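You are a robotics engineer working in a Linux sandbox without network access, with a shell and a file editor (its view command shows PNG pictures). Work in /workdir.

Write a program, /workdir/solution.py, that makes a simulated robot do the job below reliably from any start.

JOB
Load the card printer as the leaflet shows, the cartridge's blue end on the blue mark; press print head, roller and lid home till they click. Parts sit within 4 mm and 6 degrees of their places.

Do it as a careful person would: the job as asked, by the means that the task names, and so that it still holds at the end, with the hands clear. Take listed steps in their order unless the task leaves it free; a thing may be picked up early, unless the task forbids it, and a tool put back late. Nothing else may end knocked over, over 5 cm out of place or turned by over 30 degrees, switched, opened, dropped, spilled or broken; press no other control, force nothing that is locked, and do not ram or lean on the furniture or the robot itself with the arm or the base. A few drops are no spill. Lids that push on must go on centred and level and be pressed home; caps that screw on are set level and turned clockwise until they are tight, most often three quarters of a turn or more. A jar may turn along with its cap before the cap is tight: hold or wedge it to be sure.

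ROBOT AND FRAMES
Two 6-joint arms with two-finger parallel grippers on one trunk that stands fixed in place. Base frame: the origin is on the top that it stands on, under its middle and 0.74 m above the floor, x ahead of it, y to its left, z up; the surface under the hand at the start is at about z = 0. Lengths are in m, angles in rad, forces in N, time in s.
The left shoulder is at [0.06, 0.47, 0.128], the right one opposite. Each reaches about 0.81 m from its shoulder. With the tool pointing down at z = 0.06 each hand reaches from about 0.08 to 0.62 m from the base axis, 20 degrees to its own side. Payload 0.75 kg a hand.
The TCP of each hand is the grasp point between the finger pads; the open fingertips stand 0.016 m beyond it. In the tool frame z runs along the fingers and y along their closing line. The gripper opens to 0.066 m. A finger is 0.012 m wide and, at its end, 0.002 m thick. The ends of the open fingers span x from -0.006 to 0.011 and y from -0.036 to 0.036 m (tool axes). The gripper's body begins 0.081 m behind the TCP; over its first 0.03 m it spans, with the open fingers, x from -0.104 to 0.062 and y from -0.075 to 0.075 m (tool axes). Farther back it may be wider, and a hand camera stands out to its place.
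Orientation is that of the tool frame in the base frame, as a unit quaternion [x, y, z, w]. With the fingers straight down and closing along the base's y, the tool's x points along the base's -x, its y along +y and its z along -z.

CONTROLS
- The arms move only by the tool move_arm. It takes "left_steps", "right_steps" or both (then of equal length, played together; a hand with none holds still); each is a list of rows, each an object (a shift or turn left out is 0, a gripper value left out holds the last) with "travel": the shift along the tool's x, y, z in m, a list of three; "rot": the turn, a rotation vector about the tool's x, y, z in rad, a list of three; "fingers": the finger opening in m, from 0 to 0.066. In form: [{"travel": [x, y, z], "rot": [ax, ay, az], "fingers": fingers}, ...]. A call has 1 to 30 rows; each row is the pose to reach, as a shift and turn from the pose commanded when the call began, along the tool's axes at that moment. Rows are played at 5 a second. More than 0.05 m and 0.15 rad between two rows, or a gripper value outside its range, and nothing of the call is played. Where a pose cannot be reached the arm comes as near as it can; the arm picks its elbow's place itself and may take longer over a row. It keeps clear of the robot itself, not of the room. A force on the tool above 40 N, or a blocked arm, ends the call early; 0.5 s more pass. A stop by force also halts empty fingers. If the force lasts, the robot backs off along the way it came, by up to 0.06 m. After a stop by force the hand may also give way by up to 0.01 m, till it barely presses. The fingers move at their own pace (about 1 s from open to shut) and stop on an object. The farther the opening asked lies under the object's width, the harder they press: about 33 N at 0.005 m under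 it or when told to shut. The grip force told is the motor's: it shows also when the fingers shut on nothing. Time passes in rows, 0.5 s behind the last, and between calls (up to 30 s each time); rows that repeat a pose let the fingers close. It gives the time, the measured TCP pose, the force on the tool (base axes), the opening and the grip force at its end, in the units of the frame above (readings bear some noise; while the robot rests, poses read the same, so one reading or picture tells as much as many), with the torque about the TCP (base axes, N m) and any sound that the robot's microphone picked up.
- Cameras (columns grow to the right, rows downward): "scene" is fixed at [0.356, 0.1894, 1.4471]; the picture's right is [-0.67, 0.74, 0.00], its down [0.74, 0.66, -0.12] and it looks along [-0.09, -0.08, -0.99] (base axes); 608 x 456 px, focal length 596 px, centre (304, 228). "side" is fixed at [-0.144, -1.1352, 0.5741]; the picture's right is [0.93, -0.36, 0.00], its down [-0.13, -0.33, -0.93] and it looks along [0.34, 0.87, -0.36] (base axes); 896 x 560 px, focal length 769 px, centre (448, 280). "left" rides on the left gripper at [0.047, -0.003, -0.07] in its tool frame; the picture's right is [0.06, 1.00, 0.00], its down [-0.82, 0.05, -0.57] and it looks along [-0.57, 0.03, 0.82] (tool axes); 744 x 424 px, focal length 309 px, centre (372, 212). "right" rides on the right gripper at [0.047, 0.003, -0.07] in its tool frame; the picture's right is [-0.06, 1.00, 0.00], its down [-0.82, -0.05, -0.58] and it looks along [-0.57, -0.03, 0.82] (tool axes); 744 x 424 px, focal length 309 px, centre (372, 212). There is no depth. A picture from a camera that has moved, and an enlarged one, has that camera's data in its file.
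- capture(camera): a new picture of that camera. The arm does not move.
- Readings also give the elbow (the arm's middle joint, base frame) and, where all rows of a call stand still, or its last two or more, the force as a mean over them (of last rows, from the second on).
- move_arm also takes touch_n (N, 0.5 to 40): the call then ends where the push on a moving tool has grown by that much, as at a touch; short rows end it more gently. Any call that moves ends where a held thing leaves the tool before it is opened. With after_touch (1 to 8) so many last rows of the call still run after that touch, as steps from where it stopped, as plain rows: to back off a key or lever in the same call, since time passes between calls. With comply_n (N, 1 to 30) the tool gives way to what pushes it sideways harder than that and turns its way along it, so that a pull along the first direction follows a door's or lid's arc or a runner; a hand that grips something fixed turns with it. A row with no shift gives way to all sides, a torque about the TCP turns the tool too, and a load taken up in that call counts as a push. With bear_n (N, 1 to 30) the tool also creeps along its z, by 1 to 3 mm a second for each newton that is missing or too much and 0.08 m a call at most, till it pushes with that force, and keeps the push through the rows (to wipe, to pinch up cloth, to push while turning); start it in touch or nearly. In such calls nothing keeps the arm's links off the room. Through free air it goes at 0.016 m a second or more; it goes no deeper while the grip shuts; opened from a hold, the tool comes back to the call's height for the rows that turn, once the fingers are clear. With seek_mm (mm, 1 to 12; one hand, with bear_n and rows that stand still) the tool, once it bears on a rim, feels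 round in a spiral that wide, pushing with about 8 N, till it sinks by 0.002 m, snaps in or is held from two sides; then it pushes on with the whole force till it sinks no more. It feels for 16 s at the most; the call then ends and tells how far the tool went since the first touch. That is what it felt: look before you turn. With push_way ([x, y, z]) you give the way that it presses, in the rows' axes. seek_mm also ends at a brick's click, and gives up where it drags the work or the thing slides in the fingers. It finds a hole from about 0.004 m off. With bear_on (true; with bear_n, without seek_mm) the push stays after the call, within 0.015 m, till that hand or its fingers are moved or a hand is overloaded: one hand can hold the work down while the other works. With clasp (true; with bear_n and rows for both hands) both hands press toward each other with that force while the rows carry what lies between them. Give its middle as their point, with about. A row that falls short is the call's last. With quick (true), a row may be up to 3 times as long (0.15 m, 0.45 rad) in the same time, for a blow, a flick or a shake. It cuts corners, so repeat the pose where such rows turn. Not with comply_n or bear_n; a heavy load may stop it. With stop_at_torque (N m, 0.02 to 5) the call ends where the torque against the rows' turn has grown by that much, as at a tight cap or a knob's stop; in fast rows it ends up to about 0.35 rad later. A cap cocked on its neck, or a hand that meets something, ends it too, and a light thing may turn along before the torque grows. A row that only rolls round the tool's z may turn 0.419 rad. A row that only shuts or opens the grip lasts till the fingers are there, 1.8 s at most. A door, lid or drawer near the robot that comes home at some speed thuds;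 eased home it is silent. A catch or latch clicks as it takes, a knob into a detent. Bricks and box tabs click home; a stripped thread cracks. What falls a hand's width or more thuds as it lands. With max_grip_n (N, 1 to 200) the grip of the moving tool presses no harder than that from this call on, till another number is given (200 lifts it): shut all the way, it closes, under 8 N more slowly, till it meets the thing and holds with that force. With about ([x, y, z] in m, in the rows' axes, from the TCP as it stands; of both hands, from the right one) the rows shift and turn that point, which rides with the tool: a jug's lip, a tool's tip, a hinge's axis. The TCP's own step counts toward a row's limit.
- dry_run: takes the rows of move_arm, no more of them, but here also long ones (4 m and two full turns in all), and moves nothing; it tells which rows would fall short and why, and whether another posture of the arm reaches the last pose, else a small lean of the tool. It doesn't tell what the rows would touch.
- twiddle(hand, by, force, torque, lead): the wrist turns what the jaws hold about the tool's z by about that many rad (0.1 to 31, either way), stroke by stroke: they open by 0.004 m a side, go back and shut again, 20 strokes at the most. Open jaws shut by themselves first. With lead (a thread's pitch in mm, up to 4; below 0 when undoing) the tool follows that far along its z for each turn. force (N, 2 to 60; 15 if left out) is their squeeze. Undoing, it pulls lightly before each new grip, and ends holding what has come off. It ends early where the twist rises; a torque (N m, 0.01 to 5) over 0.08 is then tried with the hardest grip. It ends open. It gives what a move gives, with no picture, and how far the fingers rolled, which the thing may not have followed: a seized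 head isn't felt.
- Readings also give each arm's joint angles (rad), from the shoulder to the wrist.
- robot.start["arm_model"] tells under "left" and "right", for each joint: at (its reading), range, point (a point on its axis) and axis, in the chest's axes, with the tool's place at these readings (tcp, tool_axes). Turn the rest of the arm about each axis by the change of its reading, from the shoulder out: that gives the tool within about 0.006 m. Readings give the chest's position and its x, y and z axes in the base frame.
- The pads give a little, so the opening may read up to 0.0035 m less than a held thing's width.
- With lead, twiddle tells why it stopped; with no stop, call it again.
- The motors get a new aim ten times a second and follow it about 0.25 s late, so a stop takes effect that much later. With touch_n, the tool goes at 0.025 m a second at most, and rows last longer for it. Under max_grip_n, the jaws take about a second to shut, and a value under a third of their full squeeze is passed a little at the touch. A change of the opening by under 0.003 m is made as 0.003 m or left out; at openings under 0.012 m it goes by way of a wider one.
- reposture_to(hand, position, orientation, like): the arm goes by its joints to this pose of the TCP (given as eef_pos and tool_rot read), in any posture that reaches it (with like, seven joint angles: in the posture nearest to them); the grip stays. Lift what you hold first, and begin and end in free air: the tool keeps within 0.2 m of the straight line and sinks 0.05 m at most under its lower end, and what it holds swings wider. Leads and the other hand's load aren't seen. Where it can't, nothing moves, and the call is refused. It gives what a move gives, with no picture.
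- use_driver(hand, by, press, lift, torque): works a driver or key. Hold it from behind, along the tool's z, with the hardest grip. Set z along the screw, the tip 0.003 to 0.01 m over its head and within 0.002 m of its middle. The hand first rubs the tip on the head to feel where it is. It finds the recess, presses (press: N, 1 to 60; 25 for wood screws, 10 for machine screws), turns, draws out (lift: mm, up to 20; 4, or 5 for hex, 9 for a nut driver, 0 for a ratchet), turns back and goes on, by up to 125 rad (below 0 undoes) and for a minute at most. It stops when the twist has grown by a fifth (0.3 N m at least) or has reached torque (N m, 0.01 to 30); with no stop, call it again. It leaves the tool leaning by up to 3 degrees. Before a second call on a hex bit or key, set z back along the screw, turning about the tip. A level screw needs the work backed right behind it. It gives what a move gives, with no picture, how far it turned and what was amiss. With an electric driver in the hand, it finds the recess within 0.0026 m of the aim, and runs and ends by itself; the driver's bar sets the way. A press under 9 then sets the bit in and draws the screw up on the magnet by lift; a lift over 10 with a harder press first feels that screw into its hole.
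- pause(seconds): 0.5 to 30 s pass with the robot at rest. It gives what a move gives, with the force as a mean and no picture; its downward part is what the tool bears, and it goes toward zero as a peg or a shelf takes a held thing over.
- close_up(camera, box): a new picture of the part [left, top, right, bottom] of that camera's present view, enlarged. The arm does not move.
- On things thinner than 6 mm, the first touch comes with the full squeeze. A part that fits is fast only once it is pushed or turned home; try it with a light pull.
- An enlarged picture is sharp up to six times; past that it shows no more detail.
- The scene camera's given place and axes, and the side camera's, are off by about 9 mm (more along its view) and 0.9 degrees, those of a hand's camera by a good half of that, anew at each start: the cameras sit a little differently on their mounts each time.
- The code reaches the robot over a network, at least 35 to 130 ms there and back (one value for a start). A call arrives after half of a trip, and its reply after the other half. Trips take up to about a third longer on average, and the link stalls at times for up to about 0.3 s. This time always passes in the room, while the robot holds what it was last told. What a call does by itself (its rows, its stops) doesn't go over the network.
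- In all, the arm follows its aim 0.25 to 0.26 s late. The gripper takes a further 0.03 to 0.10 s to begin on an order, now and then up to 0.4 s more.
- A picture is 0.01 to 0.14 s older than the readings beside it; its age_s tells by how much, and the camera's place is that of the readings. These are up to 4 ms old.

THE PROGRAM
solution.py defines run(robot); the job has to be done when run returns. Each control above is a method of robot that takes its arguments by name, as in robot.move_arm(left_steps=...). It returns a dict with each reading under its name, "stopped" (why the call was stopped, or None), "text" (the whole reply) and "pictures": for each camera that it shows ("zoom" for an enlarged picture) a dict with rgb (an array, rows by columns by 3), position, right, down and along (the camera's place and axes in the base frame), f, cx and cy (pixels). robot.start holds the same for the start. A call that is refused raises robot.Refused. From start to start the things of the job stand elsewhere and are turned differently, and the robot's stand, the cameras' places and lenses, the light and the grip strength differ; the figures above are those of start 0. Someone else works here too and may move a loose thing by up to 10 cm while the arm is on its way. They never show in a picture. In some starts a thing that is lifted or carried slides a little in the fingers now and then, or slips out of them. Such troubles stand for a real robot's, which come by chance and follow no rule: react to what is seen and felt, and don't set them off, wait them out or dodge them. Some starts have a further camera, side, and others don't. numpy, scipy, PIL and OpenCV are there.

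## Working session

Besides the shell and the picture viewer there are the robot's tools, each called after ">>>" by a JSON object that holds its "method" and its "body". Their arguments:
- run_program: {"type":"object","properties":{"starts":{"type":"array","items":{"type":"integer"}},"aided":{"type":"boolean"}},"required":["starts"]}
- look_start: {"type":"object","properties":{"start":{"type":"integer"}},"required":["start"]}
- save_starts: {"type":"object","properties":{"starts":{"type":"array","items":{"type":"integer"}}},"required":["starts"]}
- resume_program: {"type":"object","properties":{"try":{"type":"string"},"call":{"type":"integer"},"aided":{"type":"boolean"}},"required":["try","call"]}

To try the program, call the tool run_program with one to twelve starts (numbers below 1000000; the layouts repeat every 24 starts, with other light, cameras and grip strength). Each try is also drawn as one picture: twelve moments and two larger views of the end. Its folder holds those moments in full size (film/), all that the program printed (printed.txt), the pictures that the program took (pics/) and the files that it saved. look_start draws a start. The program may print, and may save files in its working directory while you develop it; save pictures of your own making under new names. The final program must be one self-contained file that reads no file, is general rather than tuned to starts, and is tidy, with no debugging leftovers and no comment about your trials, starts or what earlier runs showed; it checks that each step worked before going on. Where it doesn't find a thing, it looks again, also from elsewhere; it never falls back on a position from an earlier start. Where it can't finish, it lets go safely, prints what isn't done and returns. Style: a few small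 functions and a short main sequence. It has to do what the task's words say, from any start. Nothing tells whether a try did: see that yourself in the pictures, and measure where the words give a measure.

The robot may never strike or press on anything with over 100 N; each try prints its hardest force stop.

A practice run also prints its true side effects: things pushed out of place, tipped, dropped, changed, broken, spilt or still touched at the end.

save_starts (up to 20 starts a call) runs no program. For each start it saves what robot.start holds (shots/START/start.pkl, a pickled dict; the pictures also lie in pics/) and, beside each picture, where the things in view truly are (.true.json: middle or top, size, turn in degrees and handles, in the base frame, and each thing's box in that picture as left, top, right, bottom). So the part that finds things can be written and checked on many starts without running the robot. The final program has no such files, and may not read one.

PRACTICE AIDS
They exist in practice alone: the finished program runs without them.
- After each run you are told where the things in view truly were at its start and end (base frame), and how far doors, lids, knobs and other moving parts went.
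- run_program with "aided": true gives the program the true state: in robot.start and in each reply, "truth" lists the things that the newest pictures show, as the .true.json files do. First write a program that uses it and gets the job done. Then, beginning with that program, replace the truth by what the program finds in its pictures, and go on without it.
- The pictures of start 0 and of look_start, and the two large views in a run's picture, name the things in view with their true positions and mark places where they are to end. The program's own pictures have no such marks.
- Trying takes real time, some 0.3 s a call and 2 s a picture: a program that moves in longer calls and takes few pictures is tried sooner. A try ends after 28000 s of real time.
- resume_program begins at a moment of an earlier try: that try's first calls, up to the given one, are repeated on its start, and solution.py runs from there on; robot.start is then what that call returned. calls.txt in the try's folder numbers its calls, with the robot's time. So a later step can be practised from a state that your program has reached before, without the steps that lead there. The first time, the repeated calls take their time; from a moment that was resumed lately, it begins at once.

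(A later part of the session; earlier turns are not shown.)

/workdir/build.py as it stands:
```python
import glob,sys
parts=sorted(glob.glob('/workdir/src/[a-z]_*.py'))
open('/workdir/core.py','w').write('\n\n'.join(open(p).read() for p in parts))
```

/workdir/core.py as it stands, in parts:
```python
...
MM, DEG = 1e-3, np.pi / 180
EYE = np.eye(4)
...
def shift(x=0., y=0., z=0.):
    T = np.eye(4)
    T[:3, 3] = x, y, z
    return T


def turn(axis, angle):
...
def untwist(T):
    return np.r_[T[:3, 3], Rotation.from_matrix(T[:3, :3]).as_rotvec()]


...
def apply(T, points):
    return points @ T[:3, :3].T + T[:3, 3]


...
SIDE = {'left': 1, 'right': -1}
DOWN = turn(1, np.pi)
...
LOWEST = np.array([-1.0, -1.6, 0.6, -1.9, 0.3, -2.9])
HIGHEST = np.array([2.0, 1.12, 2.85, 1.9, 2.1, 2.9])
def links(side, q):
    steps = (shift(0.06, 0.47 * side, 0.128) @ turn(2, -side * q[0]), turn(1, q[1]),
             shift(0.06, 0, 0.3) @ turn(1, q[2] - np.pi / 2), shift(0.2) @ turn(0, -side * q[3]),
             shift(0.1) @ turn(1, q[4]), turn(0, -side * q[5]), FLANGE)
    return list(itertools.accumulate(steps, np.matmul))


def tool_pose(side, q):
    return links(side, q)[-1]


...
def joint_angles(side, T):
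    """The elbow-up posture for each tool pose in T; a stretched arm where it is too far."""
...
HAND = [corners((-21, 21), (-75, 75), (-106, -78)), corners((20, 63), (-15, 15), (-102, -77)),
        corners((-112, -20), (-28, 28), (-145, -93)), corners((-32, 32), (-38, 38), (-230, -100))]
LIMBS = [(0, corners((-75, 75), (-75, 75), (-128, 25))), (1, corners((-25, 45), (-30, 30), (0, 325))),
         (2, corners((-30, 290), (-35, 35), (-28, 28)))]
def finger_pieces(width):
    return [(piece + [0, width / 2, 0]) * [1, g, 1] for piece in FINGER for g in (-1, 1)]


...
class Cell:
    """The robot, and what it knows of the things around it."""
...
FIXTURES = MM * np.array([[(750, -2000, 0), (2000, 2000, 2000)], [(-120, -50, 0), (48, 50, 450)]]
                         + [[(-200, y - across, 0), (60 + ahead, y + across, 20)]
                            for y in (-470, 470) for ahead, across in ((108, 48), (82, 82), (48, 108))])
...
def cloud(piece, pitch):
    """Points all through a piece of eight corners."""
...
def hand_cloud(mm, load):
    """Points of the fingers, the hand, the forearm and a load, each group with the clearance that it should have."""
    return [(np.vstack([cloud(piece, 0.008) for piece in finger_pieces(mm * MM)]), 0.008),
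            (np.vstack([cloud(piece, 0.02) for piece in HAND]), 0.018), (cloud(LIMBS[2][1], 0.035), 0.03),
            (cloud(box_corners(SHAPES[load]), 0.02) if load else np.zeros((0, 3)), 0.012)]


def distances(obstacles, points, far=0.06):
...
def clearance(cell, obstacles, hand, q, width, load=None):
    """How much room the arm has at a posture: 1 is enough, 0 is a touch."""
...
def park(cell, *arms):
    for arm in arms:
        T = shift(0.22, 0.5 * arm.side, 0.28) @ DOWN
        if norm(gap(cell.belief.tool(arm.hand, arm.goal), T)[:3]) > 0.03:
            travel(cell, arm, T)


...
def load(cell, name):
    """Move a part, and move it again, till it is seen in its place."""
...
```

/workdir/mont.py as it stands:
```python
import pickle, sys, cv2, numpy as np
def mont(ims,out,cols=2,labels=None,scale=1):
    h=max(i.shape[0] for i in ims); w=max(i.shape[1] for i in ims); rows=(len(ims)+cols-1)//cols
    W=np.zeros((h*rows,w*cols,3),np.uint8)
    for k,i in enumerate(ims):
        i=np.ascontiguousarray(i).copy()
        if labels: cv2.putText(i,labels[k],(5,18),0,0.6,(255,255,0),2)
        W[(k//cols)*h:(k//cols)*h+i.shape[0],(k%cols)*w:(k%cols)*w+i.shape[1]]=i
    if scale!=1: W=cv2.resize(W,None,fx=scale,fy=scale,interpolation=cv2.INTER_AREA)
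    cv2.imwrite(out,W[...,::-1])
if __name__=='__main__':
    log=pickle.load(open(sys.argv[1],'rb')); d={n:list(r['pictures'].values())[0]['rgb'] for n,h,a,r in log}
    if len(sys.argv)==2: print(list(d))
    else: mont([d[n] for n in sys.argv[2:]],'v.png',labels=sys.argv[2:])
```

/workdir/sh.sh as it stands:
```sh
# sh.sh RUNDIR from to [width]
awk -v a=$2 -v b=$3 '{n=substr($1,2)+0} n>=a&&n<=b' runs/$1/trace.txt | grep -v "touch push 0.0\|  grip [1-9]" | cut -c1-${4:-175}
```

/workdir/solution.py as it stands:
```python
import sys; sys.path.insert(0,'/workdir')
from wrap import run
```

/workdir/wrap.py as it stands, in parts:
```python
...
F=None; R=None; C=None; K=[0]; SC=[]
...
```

```bash
cd /workdir; cp solution.py stub.py; cat > probe_dry.py <<'E'
from dev import *
def run(robot):
    cell=Cell(robot); park(cell,*cell.arms.values()); rng=np.random.default_rng(0); out=[]
    for hand in ('left','right'):
        arm=cell.arms[hand]; side=SIDE[hand]; n=0
        while n<(700 if hand=='left' else 200):
            r=rng.uniform(.11,.24); a=rng.uniform(-115,40)*DEG*side; z=rng.choice([.02,.03,.03,.09])
            T=shift(.06+r*np.cos(a),.47*side+r*np.sin(a),z)@turn(2,rng.uniform(-np.pi,np.pi))@turn(1,rng.choice([0,0,10,20,30,50])*DEG*rng.choice([-1,1]))@DOWN
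            q=joint_angles(side,T)
            if (q<LOWEST).any() or (q>HIGHEST).any(): continue
            n+=1; qa=joint_angles(side,shift(z=.1)@T)
            back=inv(tool_pose(side,arm.aim)); path=list(np.linspace(arm.aim,qa,7)[1:])+[q]
            rows=[dict(travel=list(x[:3]),rot=list(x[3:])) for x in (untwist(back@tool_pose(side,p)) for p in path)]
            try: a=robot.dry_run(**{hand+'_steps':rows}); t=a['text']
            except robot.Refused as e: t='REFUSED '+str(e)
            if n<3: print(a.keys(),t[:600])
            out.append((hand,q,t))
    pickle.dump(out,open('dry.pkl','wb'))
E
printf "import sys; sys.path.insert(0,'/workdir')\nfrom probe_dry import run\n" > solution.py
```

```text
(no output)
```

>>> {"method": "run_program", "body": {"starts": [2], "aided": true}}

```text
start 2: the program ran to its end; ended at 56 s after 902 calls; force stops 0; side effects: none; picture: runs/020_start2/film.png
truly, at the start (base frame, m): ribbon cartridge middle [0.417, 0.221, 0.031], turned 7.0 degrees; card hopper middle [0.112, -0.141, 0.028], turned -85.0 degrees; blank card pack middle [0.358, 0.446, 0.015], turned -148.0 degrees; card weight middle [0.615, 0.306, 0.017], turned -121.0 degrees; print head middle [0.31, 0.283, 0.012], turned -173.0 degrees; cleaning roller middle [0.222, 0.247, 0.01], turned 93.0 degrees; printer lid middle [0.402, -0.4, 0.028], turned 98.0 degrees; card printer middle [0.355, -0.015, 0.053], turned -90.0 degrees; card printer leaflet middle [0.612, -0.014, 0.133], turned -92.0 degrees
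truly, at the end (base frame, m): ribbon cartridge middle [0.417, 0.221, 0.031], turned 7.0 degrees; card hopper middle [0.112, -0.141, 0.028], turned -85.0 degrees; blank card pack middle [0.358, 0.446, 0.015], turned -148.0 degrees; card weight middle [0.615, 0.306, 0.017], turned -121.0 degrees; print head middle [0.31, 0.283, 0.012], turned -173.0 degrees; cleaning roller middle [0.222, 0.247, 0.01], turned 93.0 degrees; printer lid middle [0.402, -0.4, 0.028], turned 98.0 degrees
dict_keys(['stopped', 'text', 'every row is in reach', 'truth', 'pictures']) every row is in reach
dict_keys(['stopped', 'text', 'every row is in reach', 'truth', 'pictures']) every row is in reach
dict_keys(['stopped', 'text', 'every row is in reach', 'truth', 'pictures']) every row is in reach
dict_keys(['stopped', 'text', 'every row is in reach', 'truth', 'pictures']) every row is in reach
```

```bash
cd /workdir; cp stub.py solution.py; cat > d1.py <<'E'
from dev import *
import re
D=pickle.load(open('runs/020_start2/dry.pkl','rb'))
print(collections.Counter(re.sub(r'[\d.]+','N',t)[:260] for _,_,t in D).most_common(8))
class B:
    local={h+' base':EYE for h in SIDE}; offsets={h:np.zeros(6) for h in SIDE}
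class C: belief=B
rows=[]
for hand,q,t in D:
    side=SIDE[hand]; F=links(side,q); bad='body' in t
    if not bad and 'every' not in t: continue
    G=hand_cloud(66,None); d=[]
    for pts in (G[0][0],*[cloud(p,.01) for p in HAND]):
        P=apply(F[-1],pts); d.append([distances([(EYE,FIXTURES[2:])],P,.2).min()]+[distances([(inv(F[i]),p[None,[0,-1]])],P,.2).min() for i,p in LIMBS[:2]])
    rows.append((bad,clearance(C,[(EYE,FIXTURES)],hand,q,.066),np.array(d)*1e3,F[-1],hand,q))
pickle.dump(rows,open('d1.pkl','wb'))
bad=np.array([r[0] for r in rows]); cl=np.array([r[1] for r in rows])
print(len(rows),bad.sum())
for lo,hi in ((-9,0),(0,.25),(.25,.5),(.5,1),(1,1.5),(1.5,2),(2,3),(3,99)):
    k=(cl>=lo)&(cl<hi); print(lo,hi,k.sum(),bad[k].sum())
for r in sorted([r for r in rows if r[0] and r[1]>.5],key=lambda r:-r[1])[:25]:
    T=r[3]; p=T[:2,3]-[.06,.47*SIDE[r[4]]]; print(r[4][0],f'{r[1]:.1f} r{norm(p)*1e3:.0f} a{np.arctan2(p[1],p[0])/DEG:.0f} z{T[2,3]:.2f}',np.round(r[5],1),r[2].astype(int).T.tolist())
E
python3 d1.py
```

```text
[('every row is in reach', 529), ("left hand would fall short: row N (row N: the arm would meet the robot's body; short by N m and N rad; no clear posture reaches the last pose from here)", 98), ("left hand would fall short: row N (row N: the arm would meet the robot's body; short by N m and N rad; no clear posture reaches the last pose from here; it does with the tool turned by [N, N, N] rad about the base axes)", 45), ('left hand would fall short: row N, N (row N: joint N at its end (N is at the shoulder); short by N m and N rad; another posture of the arm reaches the last pose)', 34), ("left hand would fall short: row N (row N: the arm would meet the robot's body; short by N m and N rad; no clear posture reaches the last pose from here; it does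 with the tool turned by [-N, N, N] rad about the base axes)", 33), ("right hand would fall short: row N (row N: the arm would meet the robot's body; short by N m and N rad; no clear posture reaches the last pose from here)", 31), ('left hand would fall short: row N, N, N (row N: joint N at its end (N is at the shoulder); short by N m and N rad; another posture of the arm reaches the last pose)', 20), ("left hand would fall short: row N (row N: the arm would meet the robot's body; short by N m and N rad; no clear posture reaches the last pose from here; it does with the tool turned by [-N, N, -N] rad about the base axes)", 15)]
803 274
-9 0 219 187
0 0.25 26 21
0.25 0.5 28 16
0.5 1 72 31
1 1.5 53 13
1.5 2 69 4
2 3 336 2
3 99 0 0
l 2.0 r131 a-69 z0.09 [ 1.5 -0.3  2.5 -0.2  1.5  2.8] [[52, 127, 105, 160, 140], [30, 44, 98, 45, 58], [54, 80, 126, 49, 101]]
l 2.0 r122 a-59 z0.09 [ 1.2 -0.   2.4 -0.1  1.7 -0.1] [[58, 104, 134, 93, 109], [21, 78, 60, 123, 94], [51, 108, 91, 153, 124]]
l 1.8 r148 a-50 z0.09 [ 1.5 -0.1  2.4 -0.4  1.6 -0.4] [[58, 104, 134, 89, 109], [14, 47, 55, 104, 75], [44, 78, 89, 134, 108]]
l 1.7 r146 a-30 z0.09 [ 0.9 -0.3  2.5 -0.3  1.4 -0.5] [[55, 127, 146, 100, 140], [25, 30, 36, 93, 53], [46, 67, 79, 125, 97]]
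l 1.5 r173 a27 z0.03 [-0.9 -0.1  2.5  0.4  1.1  0.5] [[12, 67, 86, 63, 80], [41, 41, 59, 105, 69], [66, 69, 89, 132, 99]]
l 1.5 r203 a16 z0.02 [-0.8 -0.2  2.7  0.8  0.8 -2.2] [[21, 57, 38, 90, 70], [41, 27, 88, 71, 64], [62, 49, 103, 98, 87]]
l 1.5 r176 a-28 z0.03 [ 0.5 -0.4  2.7 -0.   0.8  1. ] [[15, 87, 86, 102, 109], [37, 26, 54, 88, 52], [57, 47, 69, 107, 75]]
l 1.5 r133 a17 z0.09 [ 0.2 -0.1  2.4 -0.3  1.6  2.8] [[53, 104, 81, 145, 109], [11, 47, 96, 52, 72], [44, 78, 126, 62, 105]]
r 1.5 r167 a34 z0.02 [ 0.6 -0.4  2.7  0.   0.8 -0.7] [[11, 77, 76, 92, 99], [36, 29, 33, 90, 43], [66, 48, 51, 105, 63]]
l 1.4 r112 a-95 z0.09 [ 1.6 -0.5  2.5  0.   1.4  0.1] [[54, 136, 149, 125, 153], [20, 37, 25, 85, 41], [42, 74, 49, 116, 85]]
l 1.2 r158 a-37 z0.03 [ 0.6 -0.4  2.7  0.   0.9 -0.5] [[13, 87, 86, 102, 109], [31, 26, 21, 85, 36], [62, 47, 43, 99, 57]]
l 1.2 r183 a-26 z0.03 [ 0.6 -0.4  2.7 -0.2  0.8 -1.8] [[24, 83, 89, 82, 102], [38, 21, 92, 29, 47], [63, 42, 105, 51, 71]]
l 1.2 r124 a-18 z0.09 [ 0.4 -0.6  2.6 -0.   1.3 -0.2] [[54, 143, 149, 142, 162], [20, 29, 20, 79, 39], [42, 65, 43, 111, 77]]
l 1.2 r176 a11 z0.03 [ 0.2 -0.3  2.6 -0.4  0.9  2.2] [[19, 76, 64, 104, 93], [33, 21, 90, 39, 54], [55, 43, 106, 76, 81]]
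l 1.2 r196 a12 z0.02 [-0.4 -0.4  2.8  0.4  0.5 -0.9] [[34, 66, 50, 94, 83], [46, 31, 29, 76, 21], [89, 59, 74, 100, 54]]
l 1.1 r183 a30 z0.03 [-0.9 -0.3  2.7  0.5  0.8 -1.9] [[16, 76, 60, 104, 93], [35, 20, 82, 64, 57], [54, 42, 91, 89, 78]]
l 1.1 r163 a27 z0.03 [-0.5 -0.4  2.7  0.   0.9 -0.8] [[13, 88, 86, 103, 110], [28, 19, 33, 81, 38], [59, 41, 52, 97, 59]]
l 1.1 r171 a20 z0.03 [-0.4 -0.4  2.7  0.   0.8 -1.1] [[13, 87, 86, 102, 109], [31, 19, 53, 79, 47], [57, 42, 67, 97, 69]]
l 1.0 r136 a-28 z0.09 [ 0.  -0.4  2.5  0.3  1.4  0.5] [[55, 127, 146, 103, 140], [13, 18, 31, 81, 42], [37, 56, 69, 112, 87]]
l 1.0 r171 a18 z0.03 [-0.3 -0.4  2.7 -0.   0.8  1.8] [[14, 87, 86, 102, 109], [33, 17, 85, 41, 51], [58, 40, 97, 63, 73]]
l 1.0 r124 a-39 z0.09 [ 0.4 -0.5  2.6  0.2  1.4 -2.6] [[52, 136, 120, 164, 153], [13, 16, 73, 34, 38], [36, 49, 99, 32, 76]]
r 1.0 r143 a-28 z0.09 [-0.2 -0.5  2.5 -0.2  1.3 -0.7] [[54, 136, 149, 119, 153], [15, 17, 30, 77, 41], [38, 53, 69, 111, 84]]
r 0.9 r119 a1 z0.09 [ 0.4 -0.4  2.5 -0.2  1.5  2.7] [[52, 127, 105, 160, 140], [9, 17, 76, 36, 39], [37, 55, 102, 38, 81]]
l 0.9 r167 a33 z0.02 [-0.4 -0.3  2.6 -0.2  0.9 -0.8] [[7, 73, 79, 83, 92], [34, 27, 47, 91, 51], [57, 50, 67, 110, 76]]
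l 0.9 r168 a-114 z0.03 [ 2.  -0.4  2.7 -0.   0.8  1.7] [[7, 87, 86, 102, 109], [31, 16, 81, 49, 51], [58, 39, 92, 70, 72]]
```

```bash
cd /workdir; cat > d2.py <<'E'
from dev import *
rows=pickle.load(open('d1.pkl','rb')); bad=np.array([r[0] for r in rows])
# hand points (surface only matters), in base-of-arm frame, link0 frame and link1 frame
def edgecloud(p,pitch): return cloud(p,pitch)
HP=[np.vstack([cloud(p,.012) for p in finger_pieces(.066)])]+[cloud(p,.015) for p in HAND]
grp=np.concatenate([[i]*len(p) for i,p in enumerate(HP)]); HP=np.vstack(HP)
PB=[];P0=[];P1=[]
for _,_,_,T,hand,q in rows:
    s=SIDE[hand]; F=links(s,q); P=apply(T,HP)
    PB.append((P-[.06,.47*s,0])*1e3); P0.append(apply(inv(F[0]),P)*1e3); P1.append(apply(inv(F[1]),P)*1e3)
PB,P0,P1=map(lambda a:np.array(a,np.float32),(PB,P0,P1))
R=np.hypot(PB[...,0],PB[...,1]); Z=PB[...,2]
# profile: for the samples that were OK, the closest approach in (r,z); and for bad ones
print('ok samples: min r per z band, by group')
for z0 in range(0,260,15):
    k=(Z>=z0)&(Z<z0+15); print(z0,[int(np.where(k&(grp==g)&~bad[:,None],R,999).min()) for g in range(5)])
E
python3 d2.py
```

```text
ok samples: min r per z band, by group
0 [120, 999, 999, 219, 999]
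15 [115, 999, 185, 213, 999]
30 [115, 999, 160, 201, 999]
45 [108, 121, 160, 176, 162]
60 [103, 105, 121, 111, 139]
75 [104, 103, 111, 73, 137]
90 [98, 93, 77, 67, 121]
105 [93, 92, 72, 43, 114]
120 [83, 85, 72, 43, 103]
135 [77, 70, 41, 43, 102]
150 [76, 63, 32, 43, 69]
165 [93, 56, 46, 43, 62]
180 [999, 70, 69, 27, 57]
195 [999, 87, 81, 27, 52]
210 [999, 999, 999, 27, 47]
225 [999, 999, 999, 27, 42]
240 [999, 999, 999, 62, 32]
255 [999, 999, 999, 114, 28]
```

```bash
cd /workdir; cat >> d2.py <<'E'
def boxd(P,lo,hi):
    d=np.maximum(np.array(lo,np.float32)-P,P-np.array(hi,np.float32)); return d.max(-1)
keep=(R<200).any(0); print(keep.mean())
def model(p):
    r1,h1,r2,h2,ax,ay,az,bx,by=p[:9]
    d=np.minimum(np.maximum(R-r1,Z-h1),np.maximum(R-r2,Z-h2))
    d=np.minimum(d,boxd(P0,(-ax,-ay,-128),(ax,ay,az))); d=np.minimum(d,boxd(P1,(-25,-by,0),(bx,by,325)))
    return (d+np.r_[0,p[9:]][grp].astype(np.float32)).min(1)
def loss(p):
    d=model(p); return np.log1p(np.exp(np.clip(np.where(bad,d,-d)/2.5,-30,30))).sum()
p=np.array([115,45,100,100,60,60,30,45,30,0,0,0,0.]); best=loss(p); rng=np.random.default_rng(0); t=time.time()
while time.time()-t<200:
    c=p+rng.normal(size=len(p))*(rng.random(len(p))<.25)*rng.choice([2,5,12]); l=loss(c)
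    if l<best: p,best=c,l
d=model(p); print(p.round(),best,'wrong',((d<0)!=bad).sum(),np.sort(d[bad])[-12:].round(),np.sort(d[~bad])[:12].round())
E
OMP_NUM_THREADS=1 python3 d2.py | tail -2
```

```text
1.0
[118.  21. 114.  86.  49.  56.  11.  30. -15.   6.   2.   9. -11.] 53.62147789719134 wrong 20 [-1. -0. -0.  1.  1.  1.  2.  3.  3.  4.  6.  8.] [-11.  -4.  -3.  -3.  -3.  -3.  -3.  -2.  -1.  -1.  -0.   0.]
```

```bash
cd /workdir; ./sh.sh 019_start9 174 202 | cut -c1-150; ./sh.sh 019_start8 96 123 | cut -c1-160; for f in runs/01[89]_*/trace.txt; do echo -n "${f:14:2} "; grep -A1 "heard: snap" $f | grep -o "push [0-9.]* .*" | sed 's/push \([0-9.]*\).*F (\(.*\) \(.*\) \(.*\))/\1:\4/' | tr '\n' ' '; echo -n "| "; done
```

```text
[176]   settle (-0.2 0.1 1.2 -0.0 0.0 -0.0) 5 calls
[177]  look41 right H:rol65/1 pri57/1  inhand (0.0 0.0 0.3 -0.0 0.6 -0.1) off (-0.1 0.1 11.0 0.2 0.0 -0.2) true (0 0 10) -90 0 ERR (1 8 -1) tilt 0/0
[177]   line_up -> None off (-0.1 0.1 11.0 0.2 0.0 -0.2)
[179]  look42 right H:rol62/1 pri56/1  inhand (0.0 0.0 0.3 0.0 0.4 0.0) off (0.2 0.5 1.3 0.0 0.1 -0.3) true (0 1 -0) -90 0 ERR (1 8 -1) tilt 0/0
[179]   sinks_to -> True off (0.2 0.5 1.3 0.0 0.1 -0.3)
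[180]   touch push 8 lag (-0.0 0.2 0.6 0.2 -0.1 0.3) F (6 8 8)
[181]   touch push 14 lag (-0.7 -0.6 0.8 0.3 -0.1 0.3) F (4 5 12)
[182]   touch push 20 lag (-0.9 -0.6 1.0 0.4 -0.2 0.2) F (5 6 17)
[183]   touch push 25 lag (-1.0 -0.6 0.9 0.3 -0.1 0.2) F (1 1 19)
[184]   touch push 30 lag (-1.0 -0.6 0.9 0.3 -0.1 0.2) F (5 6 23)
[184]   press -> False off (-1.0 -0.3 0.5 0.3 -0.1 0.2)
[186]  look43 right H:rol58/1 pri56/0  inhand (0.6 0.1 0.6 -0.2 0.5 0.2) off (-1.9 -1.9 16.6 -0.2 -0.1 -0.0) true (-2 -2 16) -90 1 ERR (1 7 -0) tilt 1
[192]   settle (0.4 1.3 -0.0 0.1 -0.2 0.1) 6 calls
[193]  look44 right H:rol67/3 pri59/0  inhand (0.2 -0.0 3.8 -0.0 0.3 0.1) off (0.4 1.5 6.6 -0.0 -0.1 0.1) true (0 2 5) -90 1 ERR (1 8 -1) tilt 1/0
[195]   settle (0.0 0.2 -0.6 -0.2 0.1 -0.2) 2 calls
[196]  look45 right H:rol67/2 pri57/0  inhand (0.2 0.0 3.7 -0.0 0.3 0.0) off (0.1 0.3 9.3 -0.1 0.1 -0.2) true (0 0 8) -90 1 ERR (1 7 -1) tilt 1/0
[196]   line_up -> None off (0.1 0.3 9.3 -0.1 0.1 -0.2)
[198]  look46 right H:rol65/2 pri56/1  inhand (0.2 0.0 3.5 -0.0 0.4 0.0) off (-0.2 0.3 1.6 0.2 -0.0 0.2) true (0 1 -0) -90 1 ERR (1 8 -1) tilt 1/0
[198]   sinks_to -> True off (-0.2 0.3 1.6 0.2 -0.0 0.2)
[199]   touch push 8 lag (-0.4 0.3 0.8 0.1 0.0 0.1) F (-4 -6 8)
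[200]   touch push 14 lag (-0.3 0.4 0.9 0.0 0.1 0.2) F (-4 -6 14)
[201]   TEXT  ['heard: snap']
[201]   touch push 20 lag (-0.2 -0.1 0.0 -0.2 0.2 0.1) F (-2 -4 20)
[201]   press -> True off (-0.4 -0.3 0.3 -0.2 0.2 0.1)
[201] LET_GO
[96]  look22 right H:hea58/0 pri51/0 rol69/1  inhand (0.9 -0.1 0.3 0.0 -1.2 -0.0) off (-0.7 0.4 14.6 -0.0 0.1 0.1) true (-1 -0 11) 90 7 ERR (-2 6 -3) tilt 7/0
[98]   settle (0.0 -0.2 -0.3 0.3 -0.1 0.1) 2 calls
[99]  look23 right H:hea58/0 pri50/1 rol69/1  inhand (-1.6 0.1 5.2 -0.2 2.8 0.0) off (0.4 1.0 3.9 4.3 -0.3 0.1) true (0 -0 6) 90 8 ERR (-2 7 3) tilt 8/4
[100]   settle (0.3 -0.5 0.2 0.1 -0.0 0.2) 1 calls
[101]  look24 right H:hea60/0 pri49/0 rol67/1  inhand (-1.6 0.1 5.2 -0.3 2.8 0.1) off (0.6 -0.2 9.6 0.2 -0.1 0.2) true (0 -0 11) 90 4 ERR (-2 7 2) tilt 4/0
[101]   line_up -> None off (0.6 -0.2 9.6 0.2 -0.1 0.2)
[103]  look25 right H:hea62/1 pri50/1 rol64/1  inhand (-1.5 0.1 4.8 -0.3 2.6 0.2) off (0.4 -1.3 -1.0 -0.4 0.0 0.1) true (0 -1 0) 90 3 ERR (-2 7 2) tilt 3/1
[103]   sinks_to -> True off (0.4 -1.3 -1.0 -0.4 0.0 0.1)
[104]   touch push 8 lag (0.2 -0.8 0.4 -0.2 -0.1 0.1) F (6 8 8)
[105]   touch push 14 lag (0.1 -1.2 0.9 -0.1 -0.0 0.1) F (4 7 12)
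[106]   touch push 20 lag (-0.0 -1.6 0.7 -0.1 -0.1 0.1) F (3 5 16)
[107]   touch push 25 lag (-0.0 -1.6 0.9 -0.1 -0.2 0.1) F (1 4 19)
[108]   touch push 30 lag (-0.0 -1.6 1.0 -0.1 -0.2 0.1) F (3 6 23)
[108]   press -> False off (0.1 -1.7 -2.1 -0.1 -0.2 0.1)
[110]  look26 right H:hea65/1 pri52/0 rol70/1  inhand (-1.4 0.2 4.9 -0.3 3.4 0.2) off (-0.2 -2.3 14.1 -0.1 0.4 -0.3) true (-1 -2 16) 90 4 ERR (-2 7 3) tilt 4/0
[115]   settle (0.3 -0.4 0.6 0.0 0.0 -0.2) 5 calls
[116]  look27 right H:hea60/1 pri49/0 rol69/0  inhand (-1.6 0.2 5.3 -0.3 3.6 0.1) off (0.3 -0.3 9.8 0.2 0.1 -0.1) true (0 -0 12) 90 4 ERR (-2 7 3) tilt 4/0
[116]   line_up -> None off (0.3 -0.3 9.8 0.2 0.1 -0.1)
[118]  look28 right H:hea64/1 pri48/0 rol66/0  inhand (-1.3 0.1 4.7 -0.3 3.3 0.3) off (0.9 -0.6 1.3 -0.2 0.1 -0.1) true (1 -0 3) 90 4 ERR (-1 7 2) tilt 4/0
[118]   sinks_to -> True off (0.9 -0.6 1.3 -0.2 0.1 -0.1)
[119]   touch push 8 lag (0.3 -1.0 -1.0 -0.2 0.1 0.3) F (4 6 6)
[120]   touch push 14 lag (0.4 -0.8 0.3 -0.1 0.1 0.1) F (3 4 19)
[121]   touch push 20 lag (0.4 -0.8 0.9 0.1 0.1 0.1) F (0 1 22)
[122]   TEXT  ['heard: snap']
[122]   touch push 25 lag (0.5 0.2 -0.6 0.2 0.0 0.1) F (3 6 27)
[122]   press -> True off (0.4 0.3 -3.1 0.2 0.0 0.1)
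[122] LET_GO
1/ 20:24 25:16 25:19 | 2/ 30:30 14:19 20:18 | 0/ 25:18 14:16 30:23 | 10 14:18 20:25 14:18 | 11 20:24 14:14 30:23 | 3/ 20:22 25:19 20:23 | 4/ 30:21 25:16 25:22 | 5/ 14:14 25:19 30:21 | 6/ 25:25 14:17 20:21 | 7/ 25:18 20:20 20:19 | 8/ 25:27 14:15 25:17 | 9/ 14:20 20:20 25:20 | 
```

```bash
cd /workdir && ls && wc -l src/*.py
```

```text
__pycache__
a.txt
b.txt
ba0.pkl
ba0.py
build.py
cal.py
cal2.py
cal_o.py
cal_p.py
calp.pkl
col.py
core.py
d1.pkl
d1.py
d2.py
dev.py
ed.py
f1.py
g1.py
grip1.pkl
h1.py
h10.py
h2.pkl
h2.py
h3.py
h4.py
h5.pkl
h5.py
h6.py
h7.py
h8.pkl
h8.py
h9.py
id1.py
id2.py
id3.py
id4.py
id5.py
id6.py
k0.py
k1.py
k2.py
kc1.pkl
kc1.py
kc2.py
kc3.py
kc4.py
kin.py
lf.py
lib0.py
lst.py
m0.png
m1.png
mont.py
mv1.pkl
mv2.pkl
ov.py
parts1.pkl
pics
plot.py
probe_dry.py
runs
sh.sh
shots
solution.py
src
src_ok1
src_ok2
src_old1
start0
stub.py
t1.pkl
t1.py
t2.py
t3.py
t4.py
t5.py
t6.py
t7.py
t8.py
t9.py
v.png
v1.png
v2.png
vis.py
wrap.py
  141 src/a_geometry.py
  214 src/b_shapes.py
  216 src/c_vision.py
   90 src/d_belief.py
  101 src/e_arm.py
  191 src/f_look.py
  214 src/g_plan.py
  253 src/h_task.py
 1420 total
```

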